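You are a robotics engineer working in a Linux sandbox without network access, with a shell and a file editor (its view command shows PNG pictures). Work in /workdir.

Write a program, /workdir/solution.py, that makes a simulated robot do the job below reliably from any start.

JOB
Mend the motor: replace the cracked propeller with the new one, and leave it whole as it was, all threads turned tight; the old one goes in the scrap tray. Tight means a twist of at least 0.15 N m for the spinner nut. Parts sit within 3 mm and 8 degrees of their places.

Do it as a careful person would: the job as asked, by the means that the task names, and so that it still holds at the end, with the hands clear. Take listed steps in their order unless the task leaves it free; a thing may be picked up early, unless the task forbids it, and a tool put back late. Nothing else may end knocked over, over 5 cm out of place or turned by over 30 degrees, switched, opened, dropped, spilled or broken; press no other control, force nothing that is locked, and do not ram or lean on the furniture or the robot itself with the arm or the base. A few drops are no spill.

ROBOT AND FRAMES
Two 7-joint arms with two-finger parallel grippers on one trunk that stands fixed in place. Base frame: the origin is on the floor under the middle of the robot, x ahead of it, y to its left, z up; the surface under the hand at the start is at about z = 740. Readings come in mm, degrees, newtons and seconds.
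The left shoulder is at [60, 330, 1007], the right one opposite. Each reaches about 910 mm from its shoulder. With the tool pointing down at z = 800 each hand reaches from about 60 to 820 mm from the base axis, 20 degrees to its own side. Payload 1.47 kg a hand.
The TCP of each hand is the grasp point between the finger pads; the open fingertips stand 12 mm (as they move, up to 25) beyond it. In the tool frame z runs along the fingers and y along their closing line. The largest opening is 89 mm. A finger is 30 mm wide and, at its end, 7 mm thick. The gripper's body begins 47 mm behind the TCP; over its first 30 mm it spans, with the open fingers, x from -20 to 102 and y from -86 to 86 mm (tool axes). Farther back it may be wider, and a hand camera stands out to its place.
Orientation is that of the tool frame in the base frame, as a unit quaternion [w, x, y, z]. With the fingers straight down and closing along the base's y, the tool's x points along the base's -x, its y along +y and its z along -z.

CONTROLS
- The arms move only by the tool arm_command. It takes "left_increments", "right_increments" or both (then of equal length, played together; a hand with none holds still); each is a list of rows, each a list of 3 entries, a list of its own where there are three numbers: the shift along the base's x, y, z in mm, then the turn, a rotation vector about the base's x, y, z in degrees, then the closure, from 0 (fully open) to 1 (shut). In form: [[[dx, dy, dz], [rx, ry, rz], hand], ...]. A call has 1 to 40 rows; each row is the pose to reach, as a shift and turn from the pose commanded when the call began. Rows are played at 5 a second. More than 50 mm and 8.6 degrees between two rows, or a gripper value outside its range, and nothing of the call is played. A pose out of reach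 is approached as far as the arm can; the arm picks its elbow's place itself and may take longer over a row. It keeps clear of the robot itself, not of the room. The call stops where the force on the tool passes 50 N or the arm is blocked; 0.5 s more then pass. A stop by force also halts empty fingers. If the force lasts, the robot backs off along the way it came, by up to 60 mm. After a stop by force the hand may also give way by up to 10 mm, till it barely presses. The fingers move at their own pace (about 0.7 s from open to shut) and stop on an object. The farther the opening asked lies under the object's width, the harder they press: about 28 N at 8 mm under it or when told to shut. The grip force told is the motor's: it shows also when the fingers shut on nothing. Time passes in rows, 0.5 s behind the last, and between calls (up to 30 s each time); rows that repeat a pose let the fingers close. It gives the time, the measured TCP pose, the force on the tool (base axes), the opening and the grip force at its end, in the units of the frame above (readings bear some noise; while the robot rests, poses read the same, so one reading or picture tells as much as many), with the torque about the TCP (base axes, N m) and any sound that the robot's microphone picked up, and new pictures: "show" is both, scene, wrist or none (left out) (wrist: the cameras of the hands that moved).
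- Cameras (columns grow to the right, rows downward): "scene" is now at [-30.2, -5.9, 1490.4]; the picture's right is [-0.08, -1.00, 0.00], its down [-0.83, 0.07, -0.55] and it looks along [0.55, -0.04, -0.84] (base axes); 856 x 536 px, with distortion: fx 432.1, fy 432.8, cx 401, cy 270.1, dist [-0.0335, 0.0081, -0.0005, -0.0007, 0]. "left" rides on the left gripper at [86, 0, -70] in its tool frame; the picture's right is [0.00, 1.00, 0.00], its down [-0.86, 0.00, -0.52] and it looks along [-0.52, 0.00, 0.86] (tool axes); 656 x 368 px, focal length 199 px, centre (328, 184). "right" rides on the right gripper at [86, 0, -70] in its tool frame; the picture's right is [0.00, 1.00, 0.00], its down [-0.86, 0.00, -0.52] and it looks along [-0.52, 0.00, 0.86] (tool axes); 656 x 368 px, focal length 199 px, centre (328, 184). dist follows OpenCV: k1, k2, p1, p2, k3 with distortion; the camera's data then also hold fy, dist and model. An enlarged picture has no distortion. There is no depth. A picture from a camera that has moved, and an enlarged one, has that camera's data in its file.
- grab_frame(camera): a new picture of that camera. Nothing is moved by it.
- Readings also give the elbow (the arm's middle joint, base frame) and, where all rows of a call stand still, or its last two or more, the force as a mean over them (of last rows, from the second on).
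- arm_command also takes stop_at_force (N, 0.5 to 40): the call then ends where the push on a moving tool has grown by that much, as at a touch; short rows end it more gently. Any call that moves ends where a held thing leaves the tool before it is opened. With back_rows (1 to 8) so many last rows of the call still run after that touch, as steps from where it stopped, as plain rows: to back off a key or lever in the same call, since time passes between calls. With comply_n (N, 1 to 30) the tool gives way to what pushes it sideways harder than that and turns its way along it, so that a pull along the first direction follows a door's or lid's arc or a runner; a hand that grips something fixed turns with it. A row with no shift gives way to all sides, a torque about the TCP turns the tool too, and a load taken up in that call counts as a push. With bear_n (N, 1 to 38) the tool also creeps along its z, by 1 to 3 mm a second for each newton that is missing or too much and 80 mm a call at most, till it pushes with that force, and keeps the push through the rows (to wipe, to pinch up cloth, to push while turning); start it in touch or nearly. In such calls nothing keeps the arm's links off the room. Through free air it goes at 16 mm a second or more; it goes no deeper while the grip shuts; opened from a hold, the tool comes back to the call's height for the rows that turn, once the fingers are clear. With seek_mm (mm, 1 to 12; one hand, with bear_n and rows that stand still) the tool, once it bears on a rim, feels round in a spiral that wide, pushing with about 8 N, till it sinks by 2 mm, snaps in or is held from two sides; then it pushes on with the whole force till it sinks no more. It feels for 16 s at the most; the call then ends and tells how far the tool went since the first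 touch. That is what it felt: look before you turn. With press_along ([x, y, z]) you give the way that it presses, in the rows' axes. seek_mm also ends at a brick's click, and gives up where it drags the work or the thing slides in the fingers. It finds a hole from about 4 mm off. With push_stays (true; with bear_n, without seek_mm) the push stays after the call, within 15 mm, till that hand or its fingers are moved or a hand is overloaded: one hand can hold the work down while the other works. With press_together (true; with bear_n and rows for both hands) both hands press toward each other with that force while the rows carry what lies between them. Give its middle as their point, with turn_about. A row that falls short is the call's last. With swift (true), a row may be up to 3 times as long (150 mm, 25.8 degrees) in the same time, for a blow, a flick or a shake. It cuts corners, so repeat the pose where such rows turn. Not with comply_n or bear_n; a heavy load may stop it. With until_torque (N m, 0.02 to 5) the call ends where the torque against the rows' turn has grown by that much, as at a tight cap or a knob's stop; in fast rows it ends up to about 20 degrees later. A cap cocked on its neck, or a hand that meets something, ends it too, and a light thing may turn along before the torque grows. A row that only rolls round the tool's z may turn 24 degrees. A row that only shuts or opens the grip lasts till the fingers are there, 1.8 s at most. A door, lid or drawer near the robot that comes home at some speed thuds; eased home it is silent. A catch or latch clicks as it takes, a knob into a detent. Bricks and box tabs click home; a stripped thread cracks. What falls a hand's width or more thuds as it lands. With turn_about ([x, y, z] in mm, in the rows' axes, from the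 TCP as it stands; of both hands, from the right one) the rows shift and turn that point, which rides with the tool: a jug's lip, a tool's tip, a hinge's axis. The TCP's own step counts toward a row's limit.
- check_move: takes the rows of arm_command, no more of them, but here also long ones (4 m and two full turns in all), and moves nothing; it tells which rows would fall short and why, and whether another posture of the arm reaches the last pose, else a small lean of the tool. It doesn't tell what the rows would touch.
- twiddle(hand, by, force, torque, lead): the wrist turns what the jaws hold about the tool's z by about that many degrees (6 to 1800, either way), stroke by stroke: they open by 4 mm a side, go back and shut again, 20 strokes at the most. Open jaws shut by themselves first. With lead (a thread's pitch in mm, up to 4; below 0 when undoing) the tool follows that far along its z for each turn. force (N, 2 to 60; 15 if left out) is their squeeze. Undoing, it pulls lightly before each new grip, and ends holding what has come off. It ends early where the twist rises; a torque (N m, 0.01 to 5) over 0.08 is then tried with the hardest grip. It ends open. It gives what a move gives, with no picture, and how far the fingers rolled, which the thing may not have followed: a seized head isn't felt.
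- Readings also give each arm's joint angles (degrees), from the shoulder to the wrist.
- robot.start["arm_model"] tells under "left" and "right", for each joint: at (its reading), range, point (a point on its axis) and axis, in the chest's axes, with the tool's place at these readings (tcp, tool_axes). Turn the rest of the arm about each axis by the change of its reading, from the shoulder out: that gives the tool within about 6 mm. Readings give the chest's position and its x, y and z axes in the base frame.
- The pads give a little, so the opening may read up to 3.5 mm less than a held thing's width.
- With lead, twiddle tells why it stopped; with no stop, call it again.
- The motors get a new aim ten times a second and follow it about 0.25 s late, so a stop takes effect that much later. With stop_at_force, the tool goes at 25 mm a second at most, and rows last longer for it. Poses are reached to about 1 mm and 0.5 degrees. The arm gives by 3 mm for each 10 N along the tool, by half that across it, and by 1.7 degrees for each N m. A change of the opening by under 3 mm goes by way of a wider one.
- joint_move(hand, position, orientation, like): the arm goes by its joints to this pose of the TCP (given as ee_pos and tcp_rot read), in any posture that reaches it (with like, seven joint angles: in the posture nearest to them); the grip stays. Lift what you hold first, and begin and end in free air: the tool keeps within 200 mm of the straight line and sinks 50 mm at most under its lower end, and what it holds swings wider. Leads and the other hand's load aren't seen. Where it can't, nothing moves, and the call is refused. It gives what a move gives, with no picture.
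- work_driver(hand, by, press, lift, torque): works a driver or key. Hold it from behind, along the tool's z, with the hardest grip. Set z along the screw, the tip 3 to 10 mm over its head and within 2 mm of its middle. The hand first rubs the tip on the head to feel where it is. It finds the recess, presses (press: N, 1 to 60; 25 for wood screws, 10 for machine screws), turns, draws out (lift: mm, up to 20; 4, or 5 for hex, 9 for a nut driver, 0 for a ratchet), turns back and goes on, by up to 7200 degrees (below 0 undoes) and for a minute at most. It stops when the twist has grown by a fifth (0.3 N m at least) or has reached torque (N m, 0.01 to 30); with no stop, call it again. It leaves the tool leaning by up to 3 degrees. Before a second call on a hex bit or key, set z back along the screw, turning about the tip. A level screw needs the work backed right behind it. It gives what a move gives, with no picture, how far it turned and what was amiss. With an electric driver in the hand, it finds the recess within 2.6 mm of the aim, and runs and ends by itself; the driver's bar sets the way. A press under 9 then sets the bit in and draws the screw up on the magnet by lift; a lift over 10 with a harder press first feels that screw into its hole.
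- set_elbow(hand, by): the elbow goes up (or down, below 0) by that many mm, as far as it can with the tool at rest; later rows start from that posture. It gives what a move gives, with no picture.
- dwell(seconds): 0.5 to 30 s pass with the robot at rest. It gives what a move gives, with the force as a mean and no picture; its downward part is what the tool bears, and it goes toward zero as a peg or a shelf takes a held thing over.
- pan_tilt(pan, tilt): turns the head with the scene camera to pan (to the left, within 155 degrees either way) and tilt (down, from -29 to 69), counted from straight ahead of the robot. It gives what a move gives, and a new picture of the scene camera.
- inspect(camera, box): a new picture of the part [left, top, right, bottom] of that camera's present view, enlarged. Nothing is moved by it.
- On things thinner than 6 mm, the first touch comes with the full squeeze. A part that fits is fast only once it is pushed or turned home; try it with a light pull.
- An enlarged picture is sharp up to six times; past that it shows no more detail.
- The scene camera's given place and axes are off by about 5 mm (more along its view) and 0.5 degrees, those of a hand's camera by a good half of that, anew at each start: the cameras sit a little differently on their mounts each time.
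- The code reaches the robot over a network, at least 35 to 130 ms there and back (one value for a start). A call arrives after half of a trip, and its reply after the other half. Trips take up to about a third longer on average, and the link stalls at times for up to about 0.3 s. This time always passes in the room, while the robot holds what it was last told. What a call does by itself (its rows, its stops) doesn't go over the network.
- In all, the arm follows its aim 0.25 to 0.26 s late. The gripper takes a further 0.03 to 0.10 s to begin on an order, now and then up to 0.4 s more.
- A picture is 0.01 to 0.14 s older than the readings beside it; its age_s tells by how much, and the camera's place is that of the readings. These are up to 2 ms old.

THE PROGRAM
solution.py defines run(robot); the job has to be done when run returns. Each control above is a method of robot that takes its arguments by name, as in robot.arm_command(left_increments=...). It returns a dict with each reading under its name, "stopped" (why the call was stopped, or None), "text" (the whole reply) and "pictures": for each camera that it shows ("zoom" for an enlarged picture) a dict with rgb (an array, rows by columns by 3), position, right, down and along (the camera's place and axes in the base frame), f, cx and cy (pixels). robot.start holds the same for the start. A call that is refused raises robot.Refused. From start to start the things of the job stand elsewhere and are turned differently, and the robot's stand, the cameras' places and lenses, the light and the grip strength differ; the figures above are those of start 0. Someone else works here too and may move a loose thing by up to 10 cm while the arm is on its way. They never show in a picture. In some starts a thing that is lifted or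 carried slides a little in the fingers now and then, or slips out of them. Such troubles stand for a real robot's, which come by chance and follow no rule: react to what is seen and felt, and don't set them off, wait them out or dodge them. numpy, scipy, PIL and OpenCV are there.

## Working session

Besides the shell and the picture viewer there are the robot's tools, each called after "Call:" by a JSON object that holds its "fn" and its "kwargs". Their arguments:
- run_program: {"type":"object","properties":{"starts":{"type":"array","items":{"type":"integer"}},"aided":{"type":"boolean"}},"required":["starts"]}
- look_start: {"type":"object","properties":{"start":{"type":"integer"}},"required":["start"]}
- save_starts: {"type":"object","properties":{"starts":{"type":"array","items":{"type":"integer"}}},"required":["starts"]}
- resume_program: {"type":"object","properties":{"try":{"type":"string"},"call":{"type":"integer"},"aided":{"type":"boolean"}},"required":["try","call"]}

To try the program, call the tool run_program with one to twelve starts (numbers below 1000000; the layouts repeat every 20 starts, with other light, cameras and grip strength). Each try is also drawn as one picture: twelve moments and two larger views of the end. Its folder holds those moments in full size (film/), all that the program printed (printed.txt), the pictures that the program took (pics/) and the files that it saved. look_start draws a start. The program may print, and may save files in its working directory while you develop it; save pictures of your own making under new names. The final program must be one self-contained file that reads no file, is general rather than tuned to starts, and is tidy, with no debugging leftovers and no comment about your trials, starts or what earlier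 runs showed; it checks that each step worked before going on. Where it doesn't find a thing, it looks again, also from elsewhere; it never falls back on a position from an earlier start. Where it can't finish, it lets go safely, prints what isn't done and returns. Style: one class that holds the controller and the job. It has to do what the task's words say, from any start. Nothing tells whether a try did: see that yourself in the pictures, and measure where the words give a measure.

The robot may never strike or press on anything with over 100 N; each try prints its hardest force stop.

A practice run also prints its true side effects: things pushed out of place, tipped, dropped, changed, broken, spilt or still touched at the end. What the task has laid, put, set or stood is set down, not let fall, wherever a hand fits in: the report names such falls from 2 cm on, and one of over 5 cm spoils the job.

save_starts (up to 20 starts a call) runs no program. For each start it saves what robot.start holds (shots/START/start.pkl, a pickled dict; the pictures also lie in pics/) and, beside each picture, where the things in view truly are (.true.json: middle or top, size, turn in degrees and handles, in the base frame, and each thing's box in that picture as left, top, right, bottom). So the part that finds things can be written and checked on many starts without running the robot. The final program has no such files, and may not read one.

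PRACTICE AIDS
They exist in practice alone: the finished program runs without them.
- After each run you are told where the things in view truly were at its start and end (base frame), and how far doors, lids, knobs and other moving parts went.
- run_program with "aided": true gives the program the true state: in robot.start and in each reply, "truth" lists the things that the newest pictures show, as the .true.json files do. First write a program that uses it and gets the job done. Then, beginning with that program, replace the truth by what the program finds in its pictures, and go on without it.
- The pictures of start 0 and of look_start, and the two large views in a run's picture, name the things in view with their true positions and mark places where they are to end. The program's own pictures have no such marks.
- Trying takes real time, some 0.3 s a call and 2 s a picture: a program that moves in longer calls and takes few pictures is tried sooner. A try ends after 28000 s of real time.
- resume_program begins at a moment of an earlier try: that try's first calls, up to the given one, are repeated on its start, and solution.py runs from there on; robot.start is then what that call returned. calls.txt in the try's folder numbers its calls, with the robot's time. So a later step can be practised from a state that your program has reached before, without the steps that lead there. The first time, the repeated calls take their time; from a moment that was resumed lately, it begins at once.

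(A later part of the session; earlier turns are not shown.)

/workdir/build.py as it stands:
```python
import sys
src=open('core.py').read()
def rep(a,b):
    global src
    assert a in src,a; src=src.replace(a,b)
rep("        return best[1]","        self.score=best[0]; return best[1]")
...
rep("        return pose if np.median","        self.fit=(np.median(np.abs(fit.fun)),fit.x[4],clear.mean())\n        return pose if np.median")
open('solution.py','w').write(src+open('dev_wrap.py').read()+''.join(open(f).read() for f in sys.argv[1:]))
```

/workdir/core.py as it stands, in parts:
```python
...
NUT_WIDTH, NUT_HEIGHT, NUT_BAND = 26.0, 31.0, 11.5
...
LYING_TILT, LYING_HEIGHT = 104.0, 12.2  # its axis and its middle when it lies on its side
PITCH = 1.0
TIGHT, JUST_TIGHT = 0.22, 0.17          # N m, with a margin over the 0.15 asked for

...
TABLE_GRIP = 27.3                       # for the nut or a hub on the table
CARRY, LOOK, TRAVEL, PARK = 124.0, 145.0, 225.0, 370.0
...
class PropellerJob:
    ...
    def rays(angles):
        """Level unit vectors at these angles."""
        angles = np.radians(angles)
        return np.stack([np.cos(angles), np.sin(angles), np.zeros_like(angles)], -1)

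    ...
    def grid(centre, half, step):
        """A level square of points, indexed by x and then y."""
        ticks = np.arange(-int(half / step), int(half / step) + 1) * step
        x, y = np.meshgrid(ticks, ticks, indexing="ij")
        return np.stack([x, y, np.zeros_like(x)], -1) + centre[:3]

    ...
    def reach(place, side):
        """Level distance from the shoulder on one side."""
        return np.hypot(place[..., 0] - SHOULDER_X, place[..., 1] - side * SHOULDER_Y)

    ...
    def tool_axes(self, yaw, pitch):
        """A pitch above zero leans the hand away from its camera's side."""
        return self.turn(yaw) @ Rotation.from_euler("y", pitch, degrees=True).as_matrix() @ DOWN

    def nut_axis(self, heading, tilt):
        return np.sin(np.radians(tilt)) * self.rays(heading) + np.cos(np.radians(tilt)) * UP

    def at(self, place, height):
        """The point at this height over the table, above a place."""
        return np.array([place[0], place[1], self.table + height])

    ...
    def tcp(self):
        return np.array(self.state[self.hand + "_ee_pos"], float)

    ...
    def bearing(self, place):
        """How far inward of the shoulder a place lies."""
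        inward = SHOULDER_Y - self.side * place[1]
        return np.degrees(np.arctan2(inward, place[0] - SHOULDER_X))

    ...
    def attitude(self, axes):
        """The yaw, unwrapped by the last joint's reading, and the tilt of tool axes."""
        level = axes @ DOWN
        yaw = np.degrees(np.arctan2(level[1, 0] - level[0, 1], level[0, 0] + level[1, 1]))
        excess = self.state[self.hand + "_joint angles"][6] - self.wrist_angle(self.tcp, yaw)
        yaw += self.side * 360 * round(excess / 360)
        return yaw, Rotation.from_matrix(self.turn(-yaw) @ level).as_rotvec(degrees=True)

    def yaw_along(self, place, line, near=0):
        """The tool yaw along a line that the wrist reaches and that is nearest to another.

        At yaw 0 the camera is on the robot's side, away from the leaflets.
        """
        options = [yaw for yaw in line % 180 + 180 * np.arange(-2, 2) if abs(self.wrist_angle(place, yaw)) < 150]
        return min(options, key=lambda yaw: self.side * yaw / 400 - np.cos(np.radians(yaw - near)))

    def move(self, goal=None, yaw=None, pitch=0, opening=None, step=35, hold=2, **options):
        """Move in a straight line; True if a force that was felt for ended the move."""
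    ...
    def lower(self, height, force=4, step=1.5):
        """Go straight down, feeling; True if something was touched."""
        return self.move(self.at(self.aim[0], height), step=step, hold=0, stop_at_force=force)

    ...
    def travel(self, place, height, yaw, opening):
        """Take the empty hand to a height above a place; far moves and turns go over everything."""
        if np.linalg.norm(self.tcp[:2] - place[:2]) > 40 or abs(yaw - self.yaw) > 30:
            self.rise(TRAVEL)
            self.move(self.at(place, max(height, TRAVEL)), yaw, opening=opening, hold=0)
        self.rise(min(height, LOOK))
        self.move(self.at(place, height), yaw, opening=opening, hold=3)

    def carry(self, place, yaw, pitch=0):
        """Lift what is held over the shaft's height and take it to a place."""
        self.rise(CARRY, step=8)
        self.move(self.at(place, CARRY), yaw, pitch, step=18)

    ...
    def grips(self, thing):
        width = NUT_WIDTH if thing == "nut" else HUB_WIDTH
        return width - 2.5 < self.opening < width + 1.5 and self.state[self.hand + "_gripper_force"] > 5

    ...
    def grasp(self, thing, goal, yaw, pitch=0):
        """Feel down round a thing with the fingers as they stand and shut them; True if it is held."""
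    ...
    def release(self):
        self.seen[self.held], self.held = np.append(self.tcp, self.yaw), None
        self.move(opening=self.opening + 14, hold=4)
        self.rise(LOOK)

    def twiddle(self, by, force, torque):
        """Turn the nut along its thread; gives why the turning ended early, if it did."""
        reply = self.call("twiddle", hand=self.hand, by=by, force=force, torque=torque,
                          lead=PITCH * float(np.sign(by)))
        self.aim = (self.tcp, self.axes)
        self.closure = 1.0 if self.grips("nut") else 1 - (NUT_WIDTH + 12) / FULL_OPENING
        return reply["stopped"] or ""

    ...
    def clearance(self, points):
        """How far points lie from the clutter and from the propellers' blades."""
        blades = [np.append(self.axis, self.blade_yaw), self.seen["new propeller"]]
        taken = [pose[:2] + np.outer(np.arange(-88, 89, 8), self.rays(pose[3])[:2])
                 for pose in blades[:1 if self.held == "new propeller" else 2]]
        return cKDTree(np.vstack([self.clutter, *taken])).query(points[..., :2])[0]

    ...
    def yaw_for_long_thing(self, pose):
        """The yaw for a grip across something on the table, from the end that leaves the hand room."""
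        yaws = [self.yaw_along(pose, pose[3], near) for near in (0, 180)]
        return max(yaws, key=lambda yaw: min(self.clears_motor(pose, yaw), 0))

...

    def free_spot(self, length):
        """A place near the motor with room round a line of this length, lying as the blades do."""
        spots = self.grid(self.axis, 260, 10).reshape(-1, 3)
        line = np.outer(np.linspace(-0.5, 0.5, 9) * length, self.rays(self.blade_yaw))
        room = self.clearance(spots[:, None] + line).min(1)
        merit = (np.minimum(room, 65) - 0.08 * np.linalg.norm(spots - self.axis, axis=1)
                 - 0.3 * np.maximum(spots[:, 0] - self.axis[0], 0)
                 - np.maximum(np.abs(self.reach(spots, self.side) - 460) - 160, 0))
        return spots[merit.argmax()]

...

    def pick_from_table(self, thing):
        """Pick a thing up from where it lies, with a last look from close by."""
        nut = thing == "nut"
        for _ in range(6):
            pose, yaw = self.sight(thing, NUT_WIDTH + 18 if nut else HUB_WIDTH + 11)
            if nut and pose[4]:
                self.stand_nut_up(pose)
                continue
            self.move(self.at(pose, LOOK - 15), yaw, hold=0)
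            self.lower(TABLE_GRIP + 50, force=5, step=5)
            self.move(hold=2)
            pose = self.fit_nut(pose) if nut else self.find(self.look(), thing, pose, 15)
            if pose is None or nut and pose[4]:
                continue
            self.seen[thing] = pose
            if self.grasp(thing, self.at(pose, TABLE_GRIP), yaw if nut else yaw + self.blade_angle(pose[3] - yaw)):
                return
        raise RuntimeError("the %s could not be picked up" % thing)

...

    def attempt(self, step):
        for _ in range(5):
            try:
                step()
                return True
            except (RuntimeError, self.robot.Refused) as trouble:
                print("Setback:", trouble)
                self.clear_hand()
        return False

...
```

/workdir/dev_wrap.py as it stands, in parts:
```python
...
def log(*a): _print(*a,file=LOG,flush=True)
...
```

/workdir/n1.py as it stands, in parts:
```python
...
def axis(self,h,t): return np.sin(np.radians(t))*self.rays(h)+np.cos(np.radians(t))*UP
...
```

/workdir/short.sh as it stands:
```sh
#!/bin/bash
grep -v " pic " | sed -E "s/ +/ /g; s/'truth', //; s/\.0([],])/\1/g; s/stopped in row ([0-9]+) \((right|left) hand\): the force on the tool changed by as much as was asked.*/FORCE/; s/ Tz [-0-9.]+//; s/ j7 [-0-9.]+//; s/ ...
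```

Call:
{"fn": "run_program", "kwargs": {"starts": [0], "aided": true}}

```text
start 0: the program crashed; ended at 242 s after 86 calls; force stops 0; side effects: none; picture: runs/022_start0/film.png
truly, at the start (base frame, mm): new propeller middle [425.0, 166.0, 746.0], turned 122.0 degrees; spinner nut middle [465.0, -20.0, 822.0], turned -90.0 degrees; cracked propeller middle [465.0, -20.0, 800.0], turned -90.0 degrees; scrap top [435.0, -195.0, 744.0], turned -90.0 degrees; servo wheel middle [435.0, 350.0, 745.0], turned -90.0 degrees; gear cover middle [520.0, 335.0, 751.0], turned -90.0 degrees; scrap tray middle [435.0, -195.0, 752.0], turned -90.0 degrees; plywood rib middle [480.0, -359.0, 763.0], turned -90.0 degrees; plywood rib middle [480.0, -385.0, 763.0], turned -90.0 degrees; end rib middle [480.0, -411.0, 763.0], turned -90.0 degrees; plywood rib middle [480.0, -437.0, 763.0], turned -90.0 degrees
truly, at the end (base frame, mm): new propeller middle [425.0, 166.0, 746.0], turned 122.0 degrees; spinner nut middle [465.0, -20.0, 822.0], turned -90.0 degrees; cracked propeller middle [465.0, -20.0, 800.0], turned -90.0 degrees; scrap top [435.0, -195.0, 744.0], turned -90.0 degrees; scrap tray middle [435.0, -195.0, 752.0], turned -90.0 degrees; plywood rib middle [480.0, -359.0, 763.0], turned -90.0 degrees; plywood rib middle [480.0, -385.0, 763.0], turned -90.0 degrees; plywood rib middle [480.0, -541.0, 763.0], turned -90.0 degrees; end rib middle [480.0, -411.0, 763.0], turned -90.0 degrees; end rib middle [480.0, -515.0, 763.0], turned -90.0 degrees; plywood rib middle [480.0, -489.0, 763.0], turned -90.0 degrees; plywood rib middle [480.0, -463.0, 763.0], turned -90.0 degrees; plywood rib middle [480.0, -437.0, 763.0], turned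 -90.0 degrees
[257.   7. 125.] elbow dz 178
right 420 0 yaw -227 [ 45  27  23 108 -60  88 142] W [266.  97. 182.] elbow dz 359
right 420 130 yaw -218 [ 92  45 -30  86 -36  76 121] W [230. 196. 164.] elbow dz 296
right 480 -60 yaw -237 [ 68  28 -15 107 -47  78 134] W [335.  62. 176.] elbow dz 354
right 480 80 yaw -226 [110  74 -75  87  13  68  92] W [281. 175. 134.] elbow dz 188
left 250 -150 yaw 227 [  2 -35  79 153 -17  66 127] W [ 81.  58. 170.] elbow dz 368
left 250 0 yaw 210 [ 79  10   9 130 -50  82 146] W [ 77. -50. 184.] elbow dz 401
left 250 130 FAIL ['left hand out of reach, approached as far as the arm can: row 17 (row 17: the arm would meet the other arm; short by 1.0 mm and 10.0 degrees)']
Traceback (most recent call last):
  File "solution.py", line 1107, in run
    j.move(j.at(spot,LOOK),yaw,58,step=18)
    ~~~~~~^^^^^^^^^^^^^^^^^^^^^^^^^^^^^^^^
  File "solution.py", line 234, in move
    raise RuntimeError("the arm stopped short: %s" % (reply["stopped"] or "out of reach"))
RuntimeError: the arm stopped short: out of reach

During handling of the above exception, another exception occurred:

Traceback (most recent call last):
  File "solution.py", line 1112, in run
    _print(hand,x,y,'FAIL',[l[:200] for l in j.state['text'].split('\n') if 'reach' in l or 'stopped' in l]); j.park()
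                                                                                                              ~~~~~~^^
  File "solution.py", line 281, in park
    self.call("joint_move", hand=self.hand, position=place.tolist(), orientation=[w, x, y, z],
    ~~~~~~~~~^^^^^^^^^^^^^^^^^^^^^^^^^^^^^^^^^^^^^^^^^^^^^^^^^^^^^^^^^^^^^^^^^^^^^^^^^^^^^^^^^
  File "solution.py", line 1063, in call
    try: r=super().call(control,**a)
           ~~~~~~~~~~~~^^^^^^^^^^^^^
  File "solution.py", line 174, in call
    reply = getattr(self.robot, control)(**arguments)
Refused: it found no way there; nothing moved
```

```bash
cd /workdir && head -14 runs/022_start0/printed.txt | cut -c1-220; tail -8 runs/022_start0/log.txt | ./short.sh 300
```

```text
right 250 -150 yaw -227 [  2 -34  79 153 -18  66 127] W [ 80. -57. 170.] elbow dz 367
right 250 0 yaw -210 [ 75  11  13 130 -51  82 146] W [ 77.  52. 184.] elbow dz 400
right 250 130 FAIL ['right hand out of reach, approached as far as the arm can: row 17 (row 17: the arm would meet the other arm; short by 0.0 mm and 10.0 degrees)']
right 330 -200 yaw -244 [-29 -45  88 148  -9  61 117] W [185. -58. 159.] elbow dz 330
right 330 -60 yaw -225 [ 41  12  33 130 -54  85 148] W [177.  35. 185.] elbow dz 398
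right 330 60 yaw -215 [111  27 -38 115 -40  70 131] W [147. 111. 175.] elbow dz 365
right 330 180 FAIL ['right hand out of reach, approached as far as the arm can: row 3 (row 3: joint 1 at its end (1 is at the shoulder); short by 25.0 mm and 0.0 degrees)']
right 420 -150 yaw -243 [-51 -78  94 130  24  62  85] W [257.   7. 125.] elbow dz 178
right 420 0 yaw -227 [ 45  27  23 108 -60  88 142] W [266.  97. 182.] elbow dz 359
right 420 130 yaw -218 [ 92  45 -30  86 -36  76 121] W [230. 196. 164.] elbow dz 296
right 480 -60 yaw -237 [ 68  28 -15 107 -47  78 134] W [335.  62. 176.] elbow dz 354
right 480 80 yaw -226 [110  74 -75  87  13  68  92] W [281. 175. 134.] elbow dz 188
left 250 -150 yaw 227 [  2 -35  79 153 -17  66 127] W [ 81.  58. 170.] elbow dz 368
left 250 0 yaw 210 [ 79  10   9 130 -50  82 146] W [ 77. -50. 184.] elbow dz 401
#79 mv l 227.9 [249.8 1.2 886.3] y209.9 [-0.1 57.9] F [0, -0.5, 0.7] o 39.5 0.1 
#80 mv l 232.3 [249.9 0.3 965.5] y90.0 [0.2 0.2] F [-0.3, -0.6, 0.2] o 39.5 0.0 
#81 mv l 233.7 [ 249.6 -129.8 966. ] y90.2 [-0.3 -0.2] F [1.5, 0.2, -0.3] o 39.5 0.1 
#82 mv l 235.1 [ 249.2 -130. 966. ] y90.2 [-0.2 -0.1] F [0, -0.3, 0] o 39.5 0.0 
#83 mv l 237.0 [ 252.1 -131.9 884.9] y89.9 [ 0.1 -25.1] F [0.3, -0.2, 0.3] o 39.5 0.0 
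#84 mv l 241.5 [ 248.9 -129.1 884. ] y188.4 [ 0.1 47.7] F [-0.6, 0.4, 0.2] o 39.5 0.0 ['left hand out of reach, approached as far as the arm can: row 17 (row 17: the arm would meet the other arm; short by 1.0 mm and 10.0 degrees)']
#85 mv l 242.3 [ 248.9 -129.1 885. ] y188.4 [ 0.1 47.7] F [-1, 0, 0.4] o 39.5 0.1 ['left hand out of reach, approached as far as the arm can: row 1 (row 1: the arm would meet the other arm; short by 31.0 mm and 0.0 degrees)']
REFUSED joint_move it found no way there; nothing moved
```

```bash
cd /workdir && python3 - <<'EOF'
s=open('core.py').read()
def rep(a,b):
    global s
    assert s.count(a)==1,(s.count(a),a); s=s.replace(a,b)
a=s.index("    def free_spot(self"); b=s.index("    def pick_from_table(self")
s=s[:a]+'''    def free_spot(self, direction, span):
        """A place near the motor with room round a line through it, which covers this span along a direction."""
        spots = self.grid(self.axis, 260, 10).reshape(-1, 3)
        room = self.clearance(spots[:, None] + np.outer(np.linspace(*span, 9), self.rays(direction))).min(1)
        merit = (np.minimum(room, 65) - 0.08 * np.linalg.norm(spots - self.axis, axis=1)
                 - 0.3 * np.maximum(spots[:, 0] - self.axis[0], 0)
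                 - 0.3 * np.maximum(-self.side * spots[:, 1] - 60, 0)
                 - np.maximum(np.abs(self.reach(spots, self.side) - 460) - 160, 0))
        return spots[merit.argmax()]

    # ------------------------------------------------------------------ handling

    def set_aside(self, length=0, pitch=0):
        """Set what is held down on a spot of the table that is free over a length along the blades' line.

        A leaning hand leans across the arm's plane, which keeps wrist and forearm off the table.
        An early touch means that something is in the way, unless the thing has slid down in the
        fingers: then they have closed further, or it touches as early at the next spot.
        """
        nut = self.held == "nut"
        half = max(length / 2, 0 if nut else 80)
        expected = self.table + TABLE_GRIP + 5
        for _ in range(3):
            if pitch:
                yaw = self.side * (265 - self.bearing(self.axis))
                spot = self.free_spot(yaw, (0, 110))
            else:
                spot = self.free_spot(self.blade_yaw, (-half, half))
                yaw = self.yaw_along(spot, self.blade_yaw, self.side * 90 if nut else self.yaw)
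            self.carry(spot, yaw, pitch)
            self.move(self.at(spot, TABLE_GRIP + 27), step=15, hold=1)
            self.lower(TABLE_GRIP - 12, force=3 if nut else 7, step=2)
            if self.tcp[2] < expected + 2 or not self.grips(self.held):
                break
            expected = self.tcp[2]
            self.clutter = np.vstack([self.clutter, spot[:2]])
        self.release()

    def stand_nut_up(self, pose):
        """Take the lying nut slantwise from its tip's side, swing the hand over and set it down on its base.

        Where there is no room for that, it is first laid on a free spot.
        """
        band = pose[:3] - (NUT_HEIGHT - NUT_BAND) / 2 * self.nut_axis(*pose[3:])
        yaw = self.yaw_along(pose, pose[3], pose[3] + 180)
        room = self.clearance(band + np.outer(np.arange(0, 101, 20), self.rays(pose[3]))).min()
        if np.cos(np.radians(yaw - pose[3])) < 0 and room > 30:
            goal = band + self.tool_axes(yaw, PICK_PITCH) @ [7, 0, -18]
            self.travel(goal, LOOK, yaw, NUT_WIDTH + 16)
            if self.grasp("nut", goal, yaw, PICK_PITCH):
                self.set_aside(pitch=STAND_PITCH)
                return
        yaw = self.yaw_for_long_thing(pose)
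        self.travel(band, LOOK, yaw, NUT_WIDTH + 12)
        if self.grasp("nut", self.at(band, TABLE_GRIP + 2), yaw):
            self.set_aside(length=200)

'''+s[b:]
rep("PITCH = 1.0\n","PICK_PITCH, STAND_PITCH = -25, 58       # the hand's lean before and after standing it up\nLEAD = 1.0                              # of the thread\n")
rep("lead=PITCH *","lead=LEAD *")
rep('''    def attempt(self, step):
        for _ in range(5):''','''    def attempt(self, step):
        for _ in range(8):''')
open('core.py','w').write(s)
EOF
cat > drops.py <<'EOF'

class Dropper(Dev):
    """injects: drops (open the fingers in mid-carry) and slides (regrip the standing nut higher up)"""
    rng=None
    def call(s,control,**a):
        key=s.hand+'_increments'
        if s.rng is None:
            s.rng=np.random.default_rng(int(abs(s.state['left_ee_pos'][0]*1000+s.robot.start['pictures']['scene']['position'][0]*1000)))
            s.todo=dict(PLAN)
        if control=='arm_command' and s.held and len(a)==1:
            rows=a[key]; shift=np.array(rows[-1][0]); level=abs(s.attitude(s.axes)[1]).max()<10
            if s.held=='nut' and s.todo.get('slide',0)>0 and level and s.tcp[2]<769 and shift[2]>50 and len(rows)<20 and s.tag=='refit_nut':
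                s.todo['slide']-=1; d=float(s.rng.choice([4,7,10,13,15])); z=[0,0,0]
                a[key]=[[z,z,0.62]]*4+[[[0,0,d],z,0.62]]*4+[[[0,0,d],z,1.0]]*5+[r for r in rows if r[0][2]>d]
                r=super().call(control,**a); log('DROP slide',d); return r
            if s.todo.get(s.held,0)>0 and np.linalg.norm(shift)>15 and s.rng.random()<0.35 and level and len(rows)>3:
                k=int(s.rng.integers(2,min(len(rows),28)))
                if np.abs(rows[k-1][1][:2]).max()<10 and s.tcp[2]+rows[k-1][0][2]>800 and (s.held=='nut' or np.linalg.norm((s.tcp+rows[k-1][0]-s.axis)[:2])>25):
                    s.todo[s.held]-=1; p=rows[k-1]
                    a[key]=rows[:k]+[[p[0],p[1],0.5]]*6+[[p[0],p[1],1.0]]*6
                    r=super().call(control,**a); r['stopped']='dropped'; log('DROP',s.held,s.tcp,'axis',s.axis[:2].round()); return r
        return super().call(control,**a)
PLAN={'nut':2,'slide':1}
def run(robot):
    j=Dropper(robot); j.run(); j.call('grab_frame',camera='scene')
    log('END',[(n,t['centre'],t['yaw'],t['tilt']) for n,t in j.truth.items() if n in('spinner nut','new propeller','cracked propeller','scrap tray')])
EOF
python3 build.py drops.py
```

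```text
(no output)
```

Call:
{"fn": "run_program", "kwargs": {"starts": [220,221,223,227,229,234,236,239], "aided": true}}

```text
start 220: the program ran to its end; ended at 4405 s after 2169 calls; force stops 0; side effects: none; picture: runs/023_start220/film.png
truly, at the start (base frame, mm): new propeller middle [425.0, 166.0, 746.0], turned 122.0 degrees; spinner nut middle [465.0, -20.0, 822.0], turned -90.0 degrees; cracked propeller middle [465.0, -20.0, 800.0], turned -90.0 degrees; scrap top [435.0, -195.0, 744.0], turned -90.0 degrees; scrap tray middle [435.0, -195.0, 752.0], turned -90.0 degrees; plywood rib middle [480.0, -359.0, 763.0], turned -90.0 degrees; plywood rib middle [480.0, -385.0, 763.0], turned -90.0 degrees; gear cover middle [520.0, 335.0, 751.0], turned -90.0 degrees; servo wheel middle [435.0, 350.0, 745.0], turned -90.0 degrees; end rib middle [480.0, -411.0, 763.0], turned -90.0 degrees; plywood rib middle [480.0, -437.0, 763.0], turned -90.0 degrees; plywood rib middle [480.0, -463.0, 763.0], turned -90.0 degrees; plywood rib middle [480.0, -489.0, 763.0], turned -90.0 degrees; end rib middle [480.0, -515.0, 763.0], turned -90.0 degrees; leaflet middle [771.0, -78.0, 873.0], turned -102.0 degrees; plywood rib middle [480.0, -541.0, 763.0], turned -90.0 degrees
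truly, at the end (base frame, mm): new propeller middle [465.0, -20.0, 800.0], turned 102.0 degrees; spinner nut middle [440.0, 21.0, 763.0], turned -84.0 degrees; cracked propeller middle [436.0, -192.0, 750.0], turned -176.0 degrees; scrap top [435.0, -195.0, 744.0], turned -90.0 degrees; plywood rib middle [480.0, -541.0, 763.0], turned -90.0 degrees; end rib middle [480.0, -515.0, 763.0], turned -90.0 degrees; plywood rib middle [480.0, -489.0, 763.0], turned -90.0 degrees; plywood rib middle [480.0, -463.0, 763.0], turned -90.0 degrees; plywood rib middle [480.0, -437.0, 763.0], turned -90.0 degrees; end rib middle [480.0, -411.0, 763.0], turned -90.0 degrees; plywood rib middle [480.0, -385.0, 763.0], turned -90.0 degrees; plywood rib middle [480.0, -359.0, 763.0], turned -90.0 degrees; servo wheel middle [435.0, 350.0, 745.0], turned -90.0 degrees
Setback: the nut slipped out of the fingers
Setback: the nut slipped out of the fingers
Setback: the nut is not found
Setback: the nut is not found
Setback: the nut is not found
Setback: the nut is not found
Setback: the nut is not found
Setback: the nut is not found
Not done: screwing the nut on tight

start 221: the program ran to its end; ended at 566 s after 147 calls; force stops 0; side effects: none; picture: runs/023_start221/film.png
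truly, at the start (base frame, mm): new propeller middle [476.0, 55.0, 746.0], turned 24.0 degrees; spinner nut middle [465.0, -70.0, 822.0], turned -90.0 degrees; cracked propeller middle [465.0, -70.0, 800.0], turned -90.0 degrees; scrap top [435.0, -245.0, 744.0], turned -90.0 degrees; scrap tray middle [435.0, -245.0, 752.0], turned -90.0 degrees; plywood rib middle [480.0, -409.0, 763.0], turned -90.0 degrees; plywood rib middle [480.0, -435.0, 763.0], turned -90.0 degrees; end rib middle [480.0, -461.0, 763.0], turned -90.0 degrees; plywood rib middle [480.0, -487.0, 763.0], turned -90.0 degrees; plywood rib middle [480.0, -513.0, 763.0], turned -90.0 degrees; plywood rib middle [480.0, -539.0, 763.0], turned -90.0 degrees; leaflet middle [730.0, -180.0, 873.0], turned -76.0 degrees; end rib middle [480.0, -565.0, 763.0], turned -90.0 degrees; servo wheel middle [435.0, 300.0, 745.0], turned -90.0 degrees; gear cover middle [520.0, 285.0, 751.0], turned -90.0 degrees; plywood rib middle [480.0, -591.0, 763.0], turned -90.0 degrees
truly, at the end (base frame, mm): new propeller middle [464.0, -70.0, 800.0], turned 90.0 degrees; spinner nut middle [465.0, -70.0, 822.0], turned -110.0 degrees; cracked propeller middle [438.0, -241.0, 750.0], turned -178.0 degrees; scrap top [435.0, -245.0, 744.0], turned -90.0 degrees; plywood rib middle [480.0, -591.0, 763.0], turned -90.0 degrees; end rib middle [480.0, -565.0, 763.0], turned -90.0 degrees; plywood rib middle [480.0, -539.0, 763.0], turned -90.0 degrees; plywood rib middle [480.0, -513.0, 763.0], turned -90.0 degrees; plywood rib middle [480.0, -487.0, 763.0], turned -90.0 degrees; end rib middle [480.0, -461.0, 763.0], turned -90.0 degrees; plywood rib middle [480.0, -435.0, 763.0], turned -90.0 degrees; plywood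 rib middle [480.0, -409.0, 763.0], turned -90.0 degrees
The motor is mended.

start 223: the program ran to its end; ended at 2758 s after 1295 calls; force stops 0; side effects: none; picture: runs/023_start223/film.png
truly, at the start (base frame, mm): new propeller middle [636.0, 132.0, 746.0], turned -94.0 degrees; spinner nut middle [515.0, -20.0, 822.0], turned -90.0 degrees; cracked propeller middle [515.0, -20.0, 800.0], turned -90.0 degrees; scrap top [485.0, -195.0, 744.0], turned -90.0 degrees; scrap tray middle [485.0, -195.0, 752.0], turned -90.0 degrees; plywood rib middle [530.0, -359.0, 763.0], turned -90.0 degrees; plywood rib middle [530.0, -385.0, 763.0], turned -90.0 degrees; end rib middle [530.0, -411.0, 763.0], turned -90.0 degrees; plywood rib middle [530.0, -437.0, 763.0], turned -90.0 degrees; servo wheel middle [485.0, 350.0, 745.0], turned -90.0 degrees; leaflet middle [805.0, -131.0, 873.0], turned -88.0 degrees; plywood rib middle [530.0, -463.0, 763.0], turned -90.0 degrees
truly, at the end (base frame, mm): new propeller middle [636.0, 132.0, 746.0], turned -94.0 degrees; cracked propeller middle [515.0, -20.0, 800.0], turned -90.0 degrees; scrap top [485.0, -195.0, 744.0], turned -90.0 degrees; plywood rib middle [530.0, -541.0, 763.0], turned -90.0 degrees; end rib middle [530.0, -515.0, 763.0], turned -90.0 degrees; plywood rib middle [530.0, -489.0, 763.0], turned -90.0 degrees; plywood rib middle [530.0, -463.0, 763.0], turned -90.0 degrees; plywood rib middle [530.0, -437.0, 763.0], turned -90.0 degrees; end rib middle [530.0, -411.0, 763.0], turned -90.0 degrees; plywood rib middle [530.0, -385.0, 763.0], turned -90.0 degrees
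Setback: the nut slipped out of the fingers
Setback: the nut is not found
Setback: the nut is not found
Setback: the nut is not found
Setback: the nut is not found
Setback: the nut is not found
Setback: the nut is not found
Setback: the nut is not found
Not done: taking the nut off; scrapping the cracked propeller; fitting the new propeller; screwing the nut on tight

start 227: the program ran to its end; ended at 2059 s after 903 calls; force stops 0; side effects: th nut is still touched; picture: runs/023_start227/film.png
truly, at the start (base frame, mm): new propeller middle [483.0, -37.0, 746.0], turned -86.0 degrees; spinner nut middle [415.0, -20.0, 822.0], turned -90.0 degrees; cracked propeller middle [415.0, -20.0, 800.0], turned -90.0 degrees; scrap top [385.0, -195.0, 744.0], turned -90.0 degrees; scrap tray middle [385.0, -195.0, 752.0], turned -90.0 degrees; plywood rib middle [430.0, -359.0, 763.0], turned -90.0 degrees; plywood rib middle [430.0, -385.0, 763.0], turned -90.0 degrees; leaflet middle [623.0, -69.0, 873.0], turned -91.0 degrees; end rib middle [430.0, -411.0, 763.0], turned -90.0 degrees; plywood rib middle [430.0, -437.0, 763.0], turned -90.0 degrees; plywood rib middle [430.0, -463.0, 763.0], turned -90.0 degrees; gear cover middle [470.0, 335.0, 751.0], turned -90.0 degrees; servo wheel middle [385.0, 350.0, 745.0], turned -90.0 degrees; plywood rib middle [430.0, -489.0, 763.0], turned -90.0 degrees; end rib middle [430.0, -515.0, 763.0], turned -90.0 degrees; plywood rib middle [430.0, -541.0, 763.0], turned -90.0 degrees
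truly, at the end (base frame, mm): new propeller middle [483.0, -37.0, 746.0], turned -86.0 degrees; spinner nut middle [134.0, -193.0, 752.0], turned 93.0 degrees; cracked propeller middle [415.0, -20.0, 800.0], turned -90.0 degrees; scrap top [385.0, -195.0, 744.0], turned -90.0 degrees; plywood rib middle [430.0, -541.0, 763.0], turned -90.0 degrees; end rib middle [430.0, -515.0, 763.0], turned -90.0 degrees; plywood rib middle [430.0, -489.0, 763.0], turned -90.0 degrees; plywood rib middle [430.0, -463.0, 763.0], turned -90.0 degrees; plywood rib middle [430.0, -437.0, 763.0], turned -90.0 degrees; end rib middle [430.0, -411.0, 763.0], turned -90.0 degrees; plywood rib middle [430.0, -385.0, 763.0], turned -90.0 degrees; plywood rib middle [430.0, -359.0, 763.0], turned -90.0 degrees; servo wheel middle [385.0, 350.0, 745.0], turned -90.0 degrees; leaflet middle [664.0, 470.0, 873.0], turned -90.0 degrees
Setback: the nut slipped out of the fingers
Setback: the arm stopped short: out of reach
While letting go: the nut slipped out of the fingers
Setback: the nut is not found
Setback: the nut is not found
Setback: the nut is not found
Setback: the nut is not found
Setback: the nut is not found
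Setback: the nut is not found
Not done: taking the nut off; scrapping the cracked propeller; fitting the new propeller; screwing the nut on tight

start 229: the program ran to its end; ended at 906 s after 317 calls; force stops 0; side effects: none; picture: runs/023_start229/film.png
truly, at the start (base frame, mm): new propeller middle [418.0, -149.0, 746.0], turned 139.0 degrees; spinner nut middle [515.0, -120.0, 822.0], turned -90.0 degrees; cracked propeller middle [515.0, -120.0, 800.0], turned -90.0 degrees; scrap top [485.0, -295.0, 744.0], turned -90.0 degrees; scrap tray middle [485.0, -295.0, 752.0], turned -90.0 degrees; servo wheel middle [485.0, 250.0, 745.0], turned -90.0 degrees; gear cover middle [570.0, 235.0, 751.0], turned -90.0 degrees; plywood rib middle [530.0, -459.0, 763.0], turned -90.0 degrees; plywood rib middle [530.0, -485.0, 763.0], turned -90.0 degrees; end rib middle [530.0, -511.0, 763.0], turned -90.0 degrees; plywood rib middle [530.0, -537.0, 763.0], turned -90.0 degrees
truly, at the end (base frame, mm): new propeller middle [515.0, -119.0, 800.0], turned 90.0 degrees; spinner nut middle [515.0, -120.0, 822.0], turned 34.0 degrees; cracked propeller middle [485.0, -294.0, 750.0], turned -172.0 degrees; scrap top [485.0, -295.0, 744.0], turned -90.0 degrees; plywood rib middle [530.0, -589.0, 763.0], turned -90.0 degrees; plywood rib middle [530.0, -563.0, 763.0], turned -90.0 degrees; end rib middle [530.0, -615.0, 763.0], turned -90.0 degrees; plywood rib middle [530.0, -537.0, 763.0], turned -90.0 degrees; plywood rib middle [530.0, -641.0, 763.0], turned -90.0 degrees; end rib middle [530.0, -511.0, 763.0], turned -90.0 degrees; plywood rib middle [530.0, -485.0, 763.0], turned -90.0 degrees; plywood rib middle [530.0, -459.0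, 763.0], turned -90.0 degrees
Setback: the nut slipped out of the fingers
Setback: the nut slipped out of the fingers
Setback: the nut slipped out of the fingers
Setback: the nut has slid in the fingers
The motor is mended.

start 234: the program ran to its end; ended at 806 s after 278 calls; force stops 0; side effects: none; picture: runs/023_start234/film.png
truly, at the start (base frame, mm): new propeller middle [371.0, -32.0, 746.0], turned 84.0 degrees; spinner nut middle [515.0, -70.0, 822.0], turned -90.0 degrees; cracked propeller middle [515.0, -70.0, 800.0], turned -90.0 degrees; scrap top [485.0, -245.0, 744.0], turned -90.0 degrees; plywood rib middle [530.0, -409.0, 763.0], turned -90.0 degrees; scrap tray middle [485.0, -245.0, 752.0], turned -90.0 degrees; plywood rib middle [530.0, -435.0, 763.0], turned -90.0 degrees; end rib middle [530.0, -461.0, 763.0], turned -90.0 degrees; plywood rib middle [530.0, -487.0, 763.0], turned -90.0 degrees; plywood rib middle [530.0, -513.0, 763.0], turned -90.0 degrees; plywood rib middle [530.0, -539.0, 763.0], turned -90.0 degrees; end rib middle [530.0, -565.0, 763.0], turned -90.0 degrees; plywood rib middle [530.0, -591.0, 763.0], turned -90.0 degrees; servo wheel middle [485.0, 300.0, 745.0], turned -90.0 degrees; gear cover middle [570.0, 285.0, 751.0], turned -90.0 degrees
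truly, at the end (base frame, mm): new propeller middle [516.0, -69.0, 800.0], turned 92.0 degrees; spinner nut middle [515.0, -70.0, 822.0], turned -51.0 degrees; cracked propeller middle [488.0, -242.0, 750.0], turned -175.0 degrees; scrap top [485.0, -245.0, 744.0], turned -90.0 degrees; plywood rib middle [530.0, -591.0, 763.0], turned -90.0 degrees; end rib middle [530.0, -565.0, 763.0], turned -90.0 degrees; plywood rib middle [530.0, -539.0, 763.0], turned -90.0 degrees; plywood rib middle [530.0, -513.0, 763.0], turned -90.0 degrees; plywood rib middle [530.0, -487.0, 763.0], turned -90.0 degrees; end rib middle [530.0, -461.0, 763.0], turned -90.0 degrees; plywood rib middle [530.0, -435.0, 763.0], turned -90.0 degrees; plywood rib middle [530.0, -409.0, 763.0], turned -90.0 degrees
Setback: the nut slipped out of the fingers
Setback: the nut slipped out of the fingers
The motor is mended.

start 236: the program ran to its end; ended at 626 s after 191 calls; force stops 0; side effects: none; picture: runs/023_start236/film.png
truly, at the start (base frame, mm): new propeller middle [304.0, 197.0, 746.0], turned -161.0 degrees; spinner nut middle [415.0, 30.0, 822.0], turned -90.0 degrees; cracked propeller middle [415.0, 30.0, 800.0], turned -90.0 degrees; scrap top [323.0, 17.0, 744.0], turned 177.0 degrees; leaflet middle [576.0, -15.0, 873.0], turned -90.0 degrees; plywood rib middle [430.0, -309.0, 763.0], turned -90.0 degrees; plywood rib middle [430.0, -335.0, 763.0], turned -90.0 degrees; end rib middle [430.0, -361.0, 763.0], turned -90.0 degrees; scrap tray middle [323.0, 17.0, 752.0], turned 177.0 degrees; plywood rib middle [430.0, -387.0, 763.0], turned -90.0 degrees; plywood rib middle [430.0, -413.0, 763.0], turned -90.0 degrees; plywood rib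 middle [430.0, -439.0, 763.0], turned -90.0 degrees; gear cover middle [470.0, 385.0, 751.0], turned -90.0 degrees; servo wheel middle [385.0, 400.0, 745.0], turned -90.0 degrees; end rib middle [430.0, -465.0, 763.0], turned -90.0 degrees; plywood rib middle [430.0, -491.0, 763.0], turned -90.0 degrees
truly, at the end (base frame, mm): new propeller middle [414.0, 30.0, 800.0], turned -90.0 degrees; spinner nut middle [415.0, 30.0, 822.0], turned -165.0 degrees; cracked propeller middle [325.0, 18.0, 750.0], turned -94.0 degrees; scrap top [323.0, 17.0, 744.0], turned 177.0 degrees; plywood rib middle [430.0, -491.0, 763.0], turned -90.0 degrees; end rib middle [430.0, -465.0, 763.0], turned -90.0 degrees; plywood rib middle [430.0, -439.0, 763.0], turned -90.0 degrees; plywood rib middle [430.0, -413.0, 763.0], turned -90.0 degrees; plywood rib middle [430.0, -387.0, 763.0], turned -90.0 degrees; servo wheel middle [385.0, 400.0, 745.0], turned -90.0 degrees; end rib middle [430.0, -361.0, 763.0], turned -90.0 degrees; gear cover middle [470.0, 385.0, 751.0], turned -90.0 degrees; plywood rib middle [430.0, -335.0, 763.0], turned -90.0 degrees; leaflet middle [663.0, 520.0, 873.0], turned -90.0 degrees; plywood rib middle [430.0, -309.0, 763.0], turned -90.0 degrees
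Setback: the nut slipped out of the fingers
Setback: the nut has slid in the fingers
While letting go: the nut slipped out of the fingers
The motor is mended.

start 239: the program ran to its end; ended at 2499 s after 1193 calls; force stops 0; side effects: none; picture: runs/023_start239/film.png
truly, at the start (base frame, mm): new propeller middle [456.0, 158.0, 746.0], turned -143.0 degrees; spinner nut middle [565.0, 30.0, 822.0], turned -90.0 degrees; cracked propeller middle [565.0, 30.0, 800.0], turned -90.0 degrees; scrap top [535.0, -145.0, 744.0], turned -90.0 degrees; scrap tray middle [535.0, -145.0, 752.0], turned -90.0 degrees; plywood rib middle [580.0, -309.0, 763.0], turned -90.0 degrees; plywood rib middle [580.0, -335.0, 763.0], turned -90.0 degrees; end rib middle [580.0, -361.0, 763.0], turned -90.0 degrees; plywood rib middle [580.0, -387.0, 763.0], turned -90.0 degrees
truly, at the end (base frame, mm): new propeller middle [456.0, 158.0, 746.0], turned -143.0 degrees; cracked propeller middle [565.0, 30.0, 800.0], turned -90.0 degrees; scrap top [535.0, -145.0, 744.0], turned -90.0 degrees; plywood rib middle [580.0, -491.0, 763.0], turned -90.0 degrees; end rib middle [580.0, -465.0, 763.0], turned -90.0 degrees; plywood rib middle [580.0, -439.0, 763.0], turned -90.0 degrees
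Setback: the nut slipped out of the fingers
Setback: the nut is not found
Setback: not found: nut
Setback: not found: nut
Setback: not found: nut
Setback: not found: nut
Setback: the nut is not found
Setback: the nut is not found
Not done: taking the nut off; scrapping the cracked propeller; fitting the new propeller; screwing the nut on tight
```

```bash
cd /workdir; ls; cat ev.sh short.sh build.py drops.py; ls runs | tail -30
```

```text
__pycache__
build.py
c1.py
c2.py
c3.py
c4.py
c5.py
c6.py
c7.py
cal0.py
core.py
dev_base.py
dev_wrap.py
drops.py
ev.sh
ex.py
exp1.py
exp10.py
exp11.py
exp12.py
exp2.py
exp3.py
exp4.py
exp5.py
exp6.py
exp7.py
exp8.py
exp9.py
kin.py
last.sh
leantest.py
m1.py
m10.py
m2.py
m3.py
m4.py
m5.py
m6.py
m7.py
m8.py
m9.py
mont.py
n1.py
n2.py
n3.py
n4.py
off.py
per0.py
per1.py
pics
pv.py
pw.py
runs
short.sh
shots
slides.py
solution.py
start0
summ.sh
t1.py
t2.py
tmp
#!/bin/bash
grep -E "DROP|PRINT|SEE fit\(|AXIS|joint_move|pan_tilt${2:+|$2}" runs/$1/log.txt | sed -E "s/  SEE //; s/'truth', //; s/ +/ /g; s/\.0([],])/\1/g; s/ F .* o / o /" | cut -c1-${3:-150}
#!/bin/bash
grep -v " pic " | sed -E "s/ +/ /g; s/'truth', //; s/\.0([],])/\1/g; s/stopped in row ([0-9]+) \((right|left) hand\): the force on the tool changed by as much as was asked.*/FORCE/; s/ Tz [-0-9.]+//; s/ j7 [-0-9.]+//; s/'stop_at_force'/sf/" | cut -c1-${1:-170}
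import sys
src=open('core.py').read()
def rep(a,b):
    global src
    assert a in src,a; src=src.replace(a,b)
rep("        return best[1]","        self.score=best[0]; return best[1]")
rep("        for score, pose in sorted(fits","        self.score=fits[0][0]; self.other=fits[1][0]; self.kn=[]\n        for score, pose in sorted(fits")
rep("        return early @ late >","        self.kn.append(round(float(early@late/(np.linalg.norm(early)*np.linalg.norm(late)+1e-9)),2))\n        return early @ late >")
rep("        return pose if np.median","        self.fit=(np.median(np.abs(fit.fun)),fit.x[4],clear.mean())\n        return pose if np.median")
open('solution.py','w').write(src+open('dev_wrap.py').read()+''.join(open(f).read() for f in sys.argv[1:]))

class Dropper(Dev):
    """injects: drops (open the fingers in mid-carry) and slides (regrip the standing nut higher up)"""
    rng=None
    def call(s,control,**a):
        key=s.hand+'_increments'
        if s.rng is None:
            s.rng=np.random.default_rng(int(abs(s.state['left_ee_pos'][0]*1000+s.robot.start['pictures']['scene']['position'][0]*1000)))
            s.todo=dict(PLAN)
        if control=='arm_command' and s.held and len(a)==1:
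            rows=a[key]; shift=np.array(rows[-1][0]); level=abs(s.attitude(s.axes)[1]).max()<10
            if s.held=='nut' and s.todo.get('slide',0)>0 and level and s.tcp[2]<769 and shift[2]>50 and len(rows)<20 and s.tag=='refit_nut':
                s.todo['slide']-=1; d=float(s.rng.choice([4,7,10,13,15])); z=[0,0,0]
                a[key]=[[z,z,0.62]]*4+[[[0,0,d],z,0.62]]*4+[[[0,0,d],z,1.0]]*5+[r for r in rows if r[0][2]>d]
                r=super().call(control,**a); log('DROP slide',d); return r
            if s.todo.get(s.held,0)>0 and np.linalg.norm(shift)>15 and s.rng.random()<0.35 and level and len(rows)>3:
                k=int(s.rng.integers(2,min(len(rows),28)))
                if np.abs(rows[k-1][1][:2]).max()<10 and s.tcp[2]+rows[k-1][0][2]>800 and (s.held=='nut' or np.linalg.norm((s.tcp+rows[k-1][0]-s.axis)[:2])>25):
                    s.todo[s.held]-=1; p=rows[k-1]
                    a[key]=rows[:k]+[[p[0],p[1],0.5]]*6+[[p[0],p[1],1.0]]*6
                    r=super().call(control,**a); r['stopped']='dropped'; log('DROP',s.held,s.tcp,'axis',s.axis[:2].round()); return r
        return super().call(control,**a)
PLAN={'nut':2,'slide':1}
def run(robot):
    j=Dropper(robot); j.run(); j.call('grab_frame',camera='scene')
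    log('END',[(n,t['centre'],t['yaw'],t['tilt']) for n,t in j.truth.items() if n in('spinner nut','new propeller','cracked propeller','scrap tray')])
020_start200
020_start201
020_start202
020_start203
020_start204
020_start205
020_start206
020_start207
020_start208
020_start209
021_start201
021_start210
021_start211
021_start212
021_start213
021_start214
021_start215
021_start216
021_start217
021_start218
021_start219
022_start0
023_start220
023_start221
023_start223
023_start227
023_start229
023_start234
023_start236
023_start239
```

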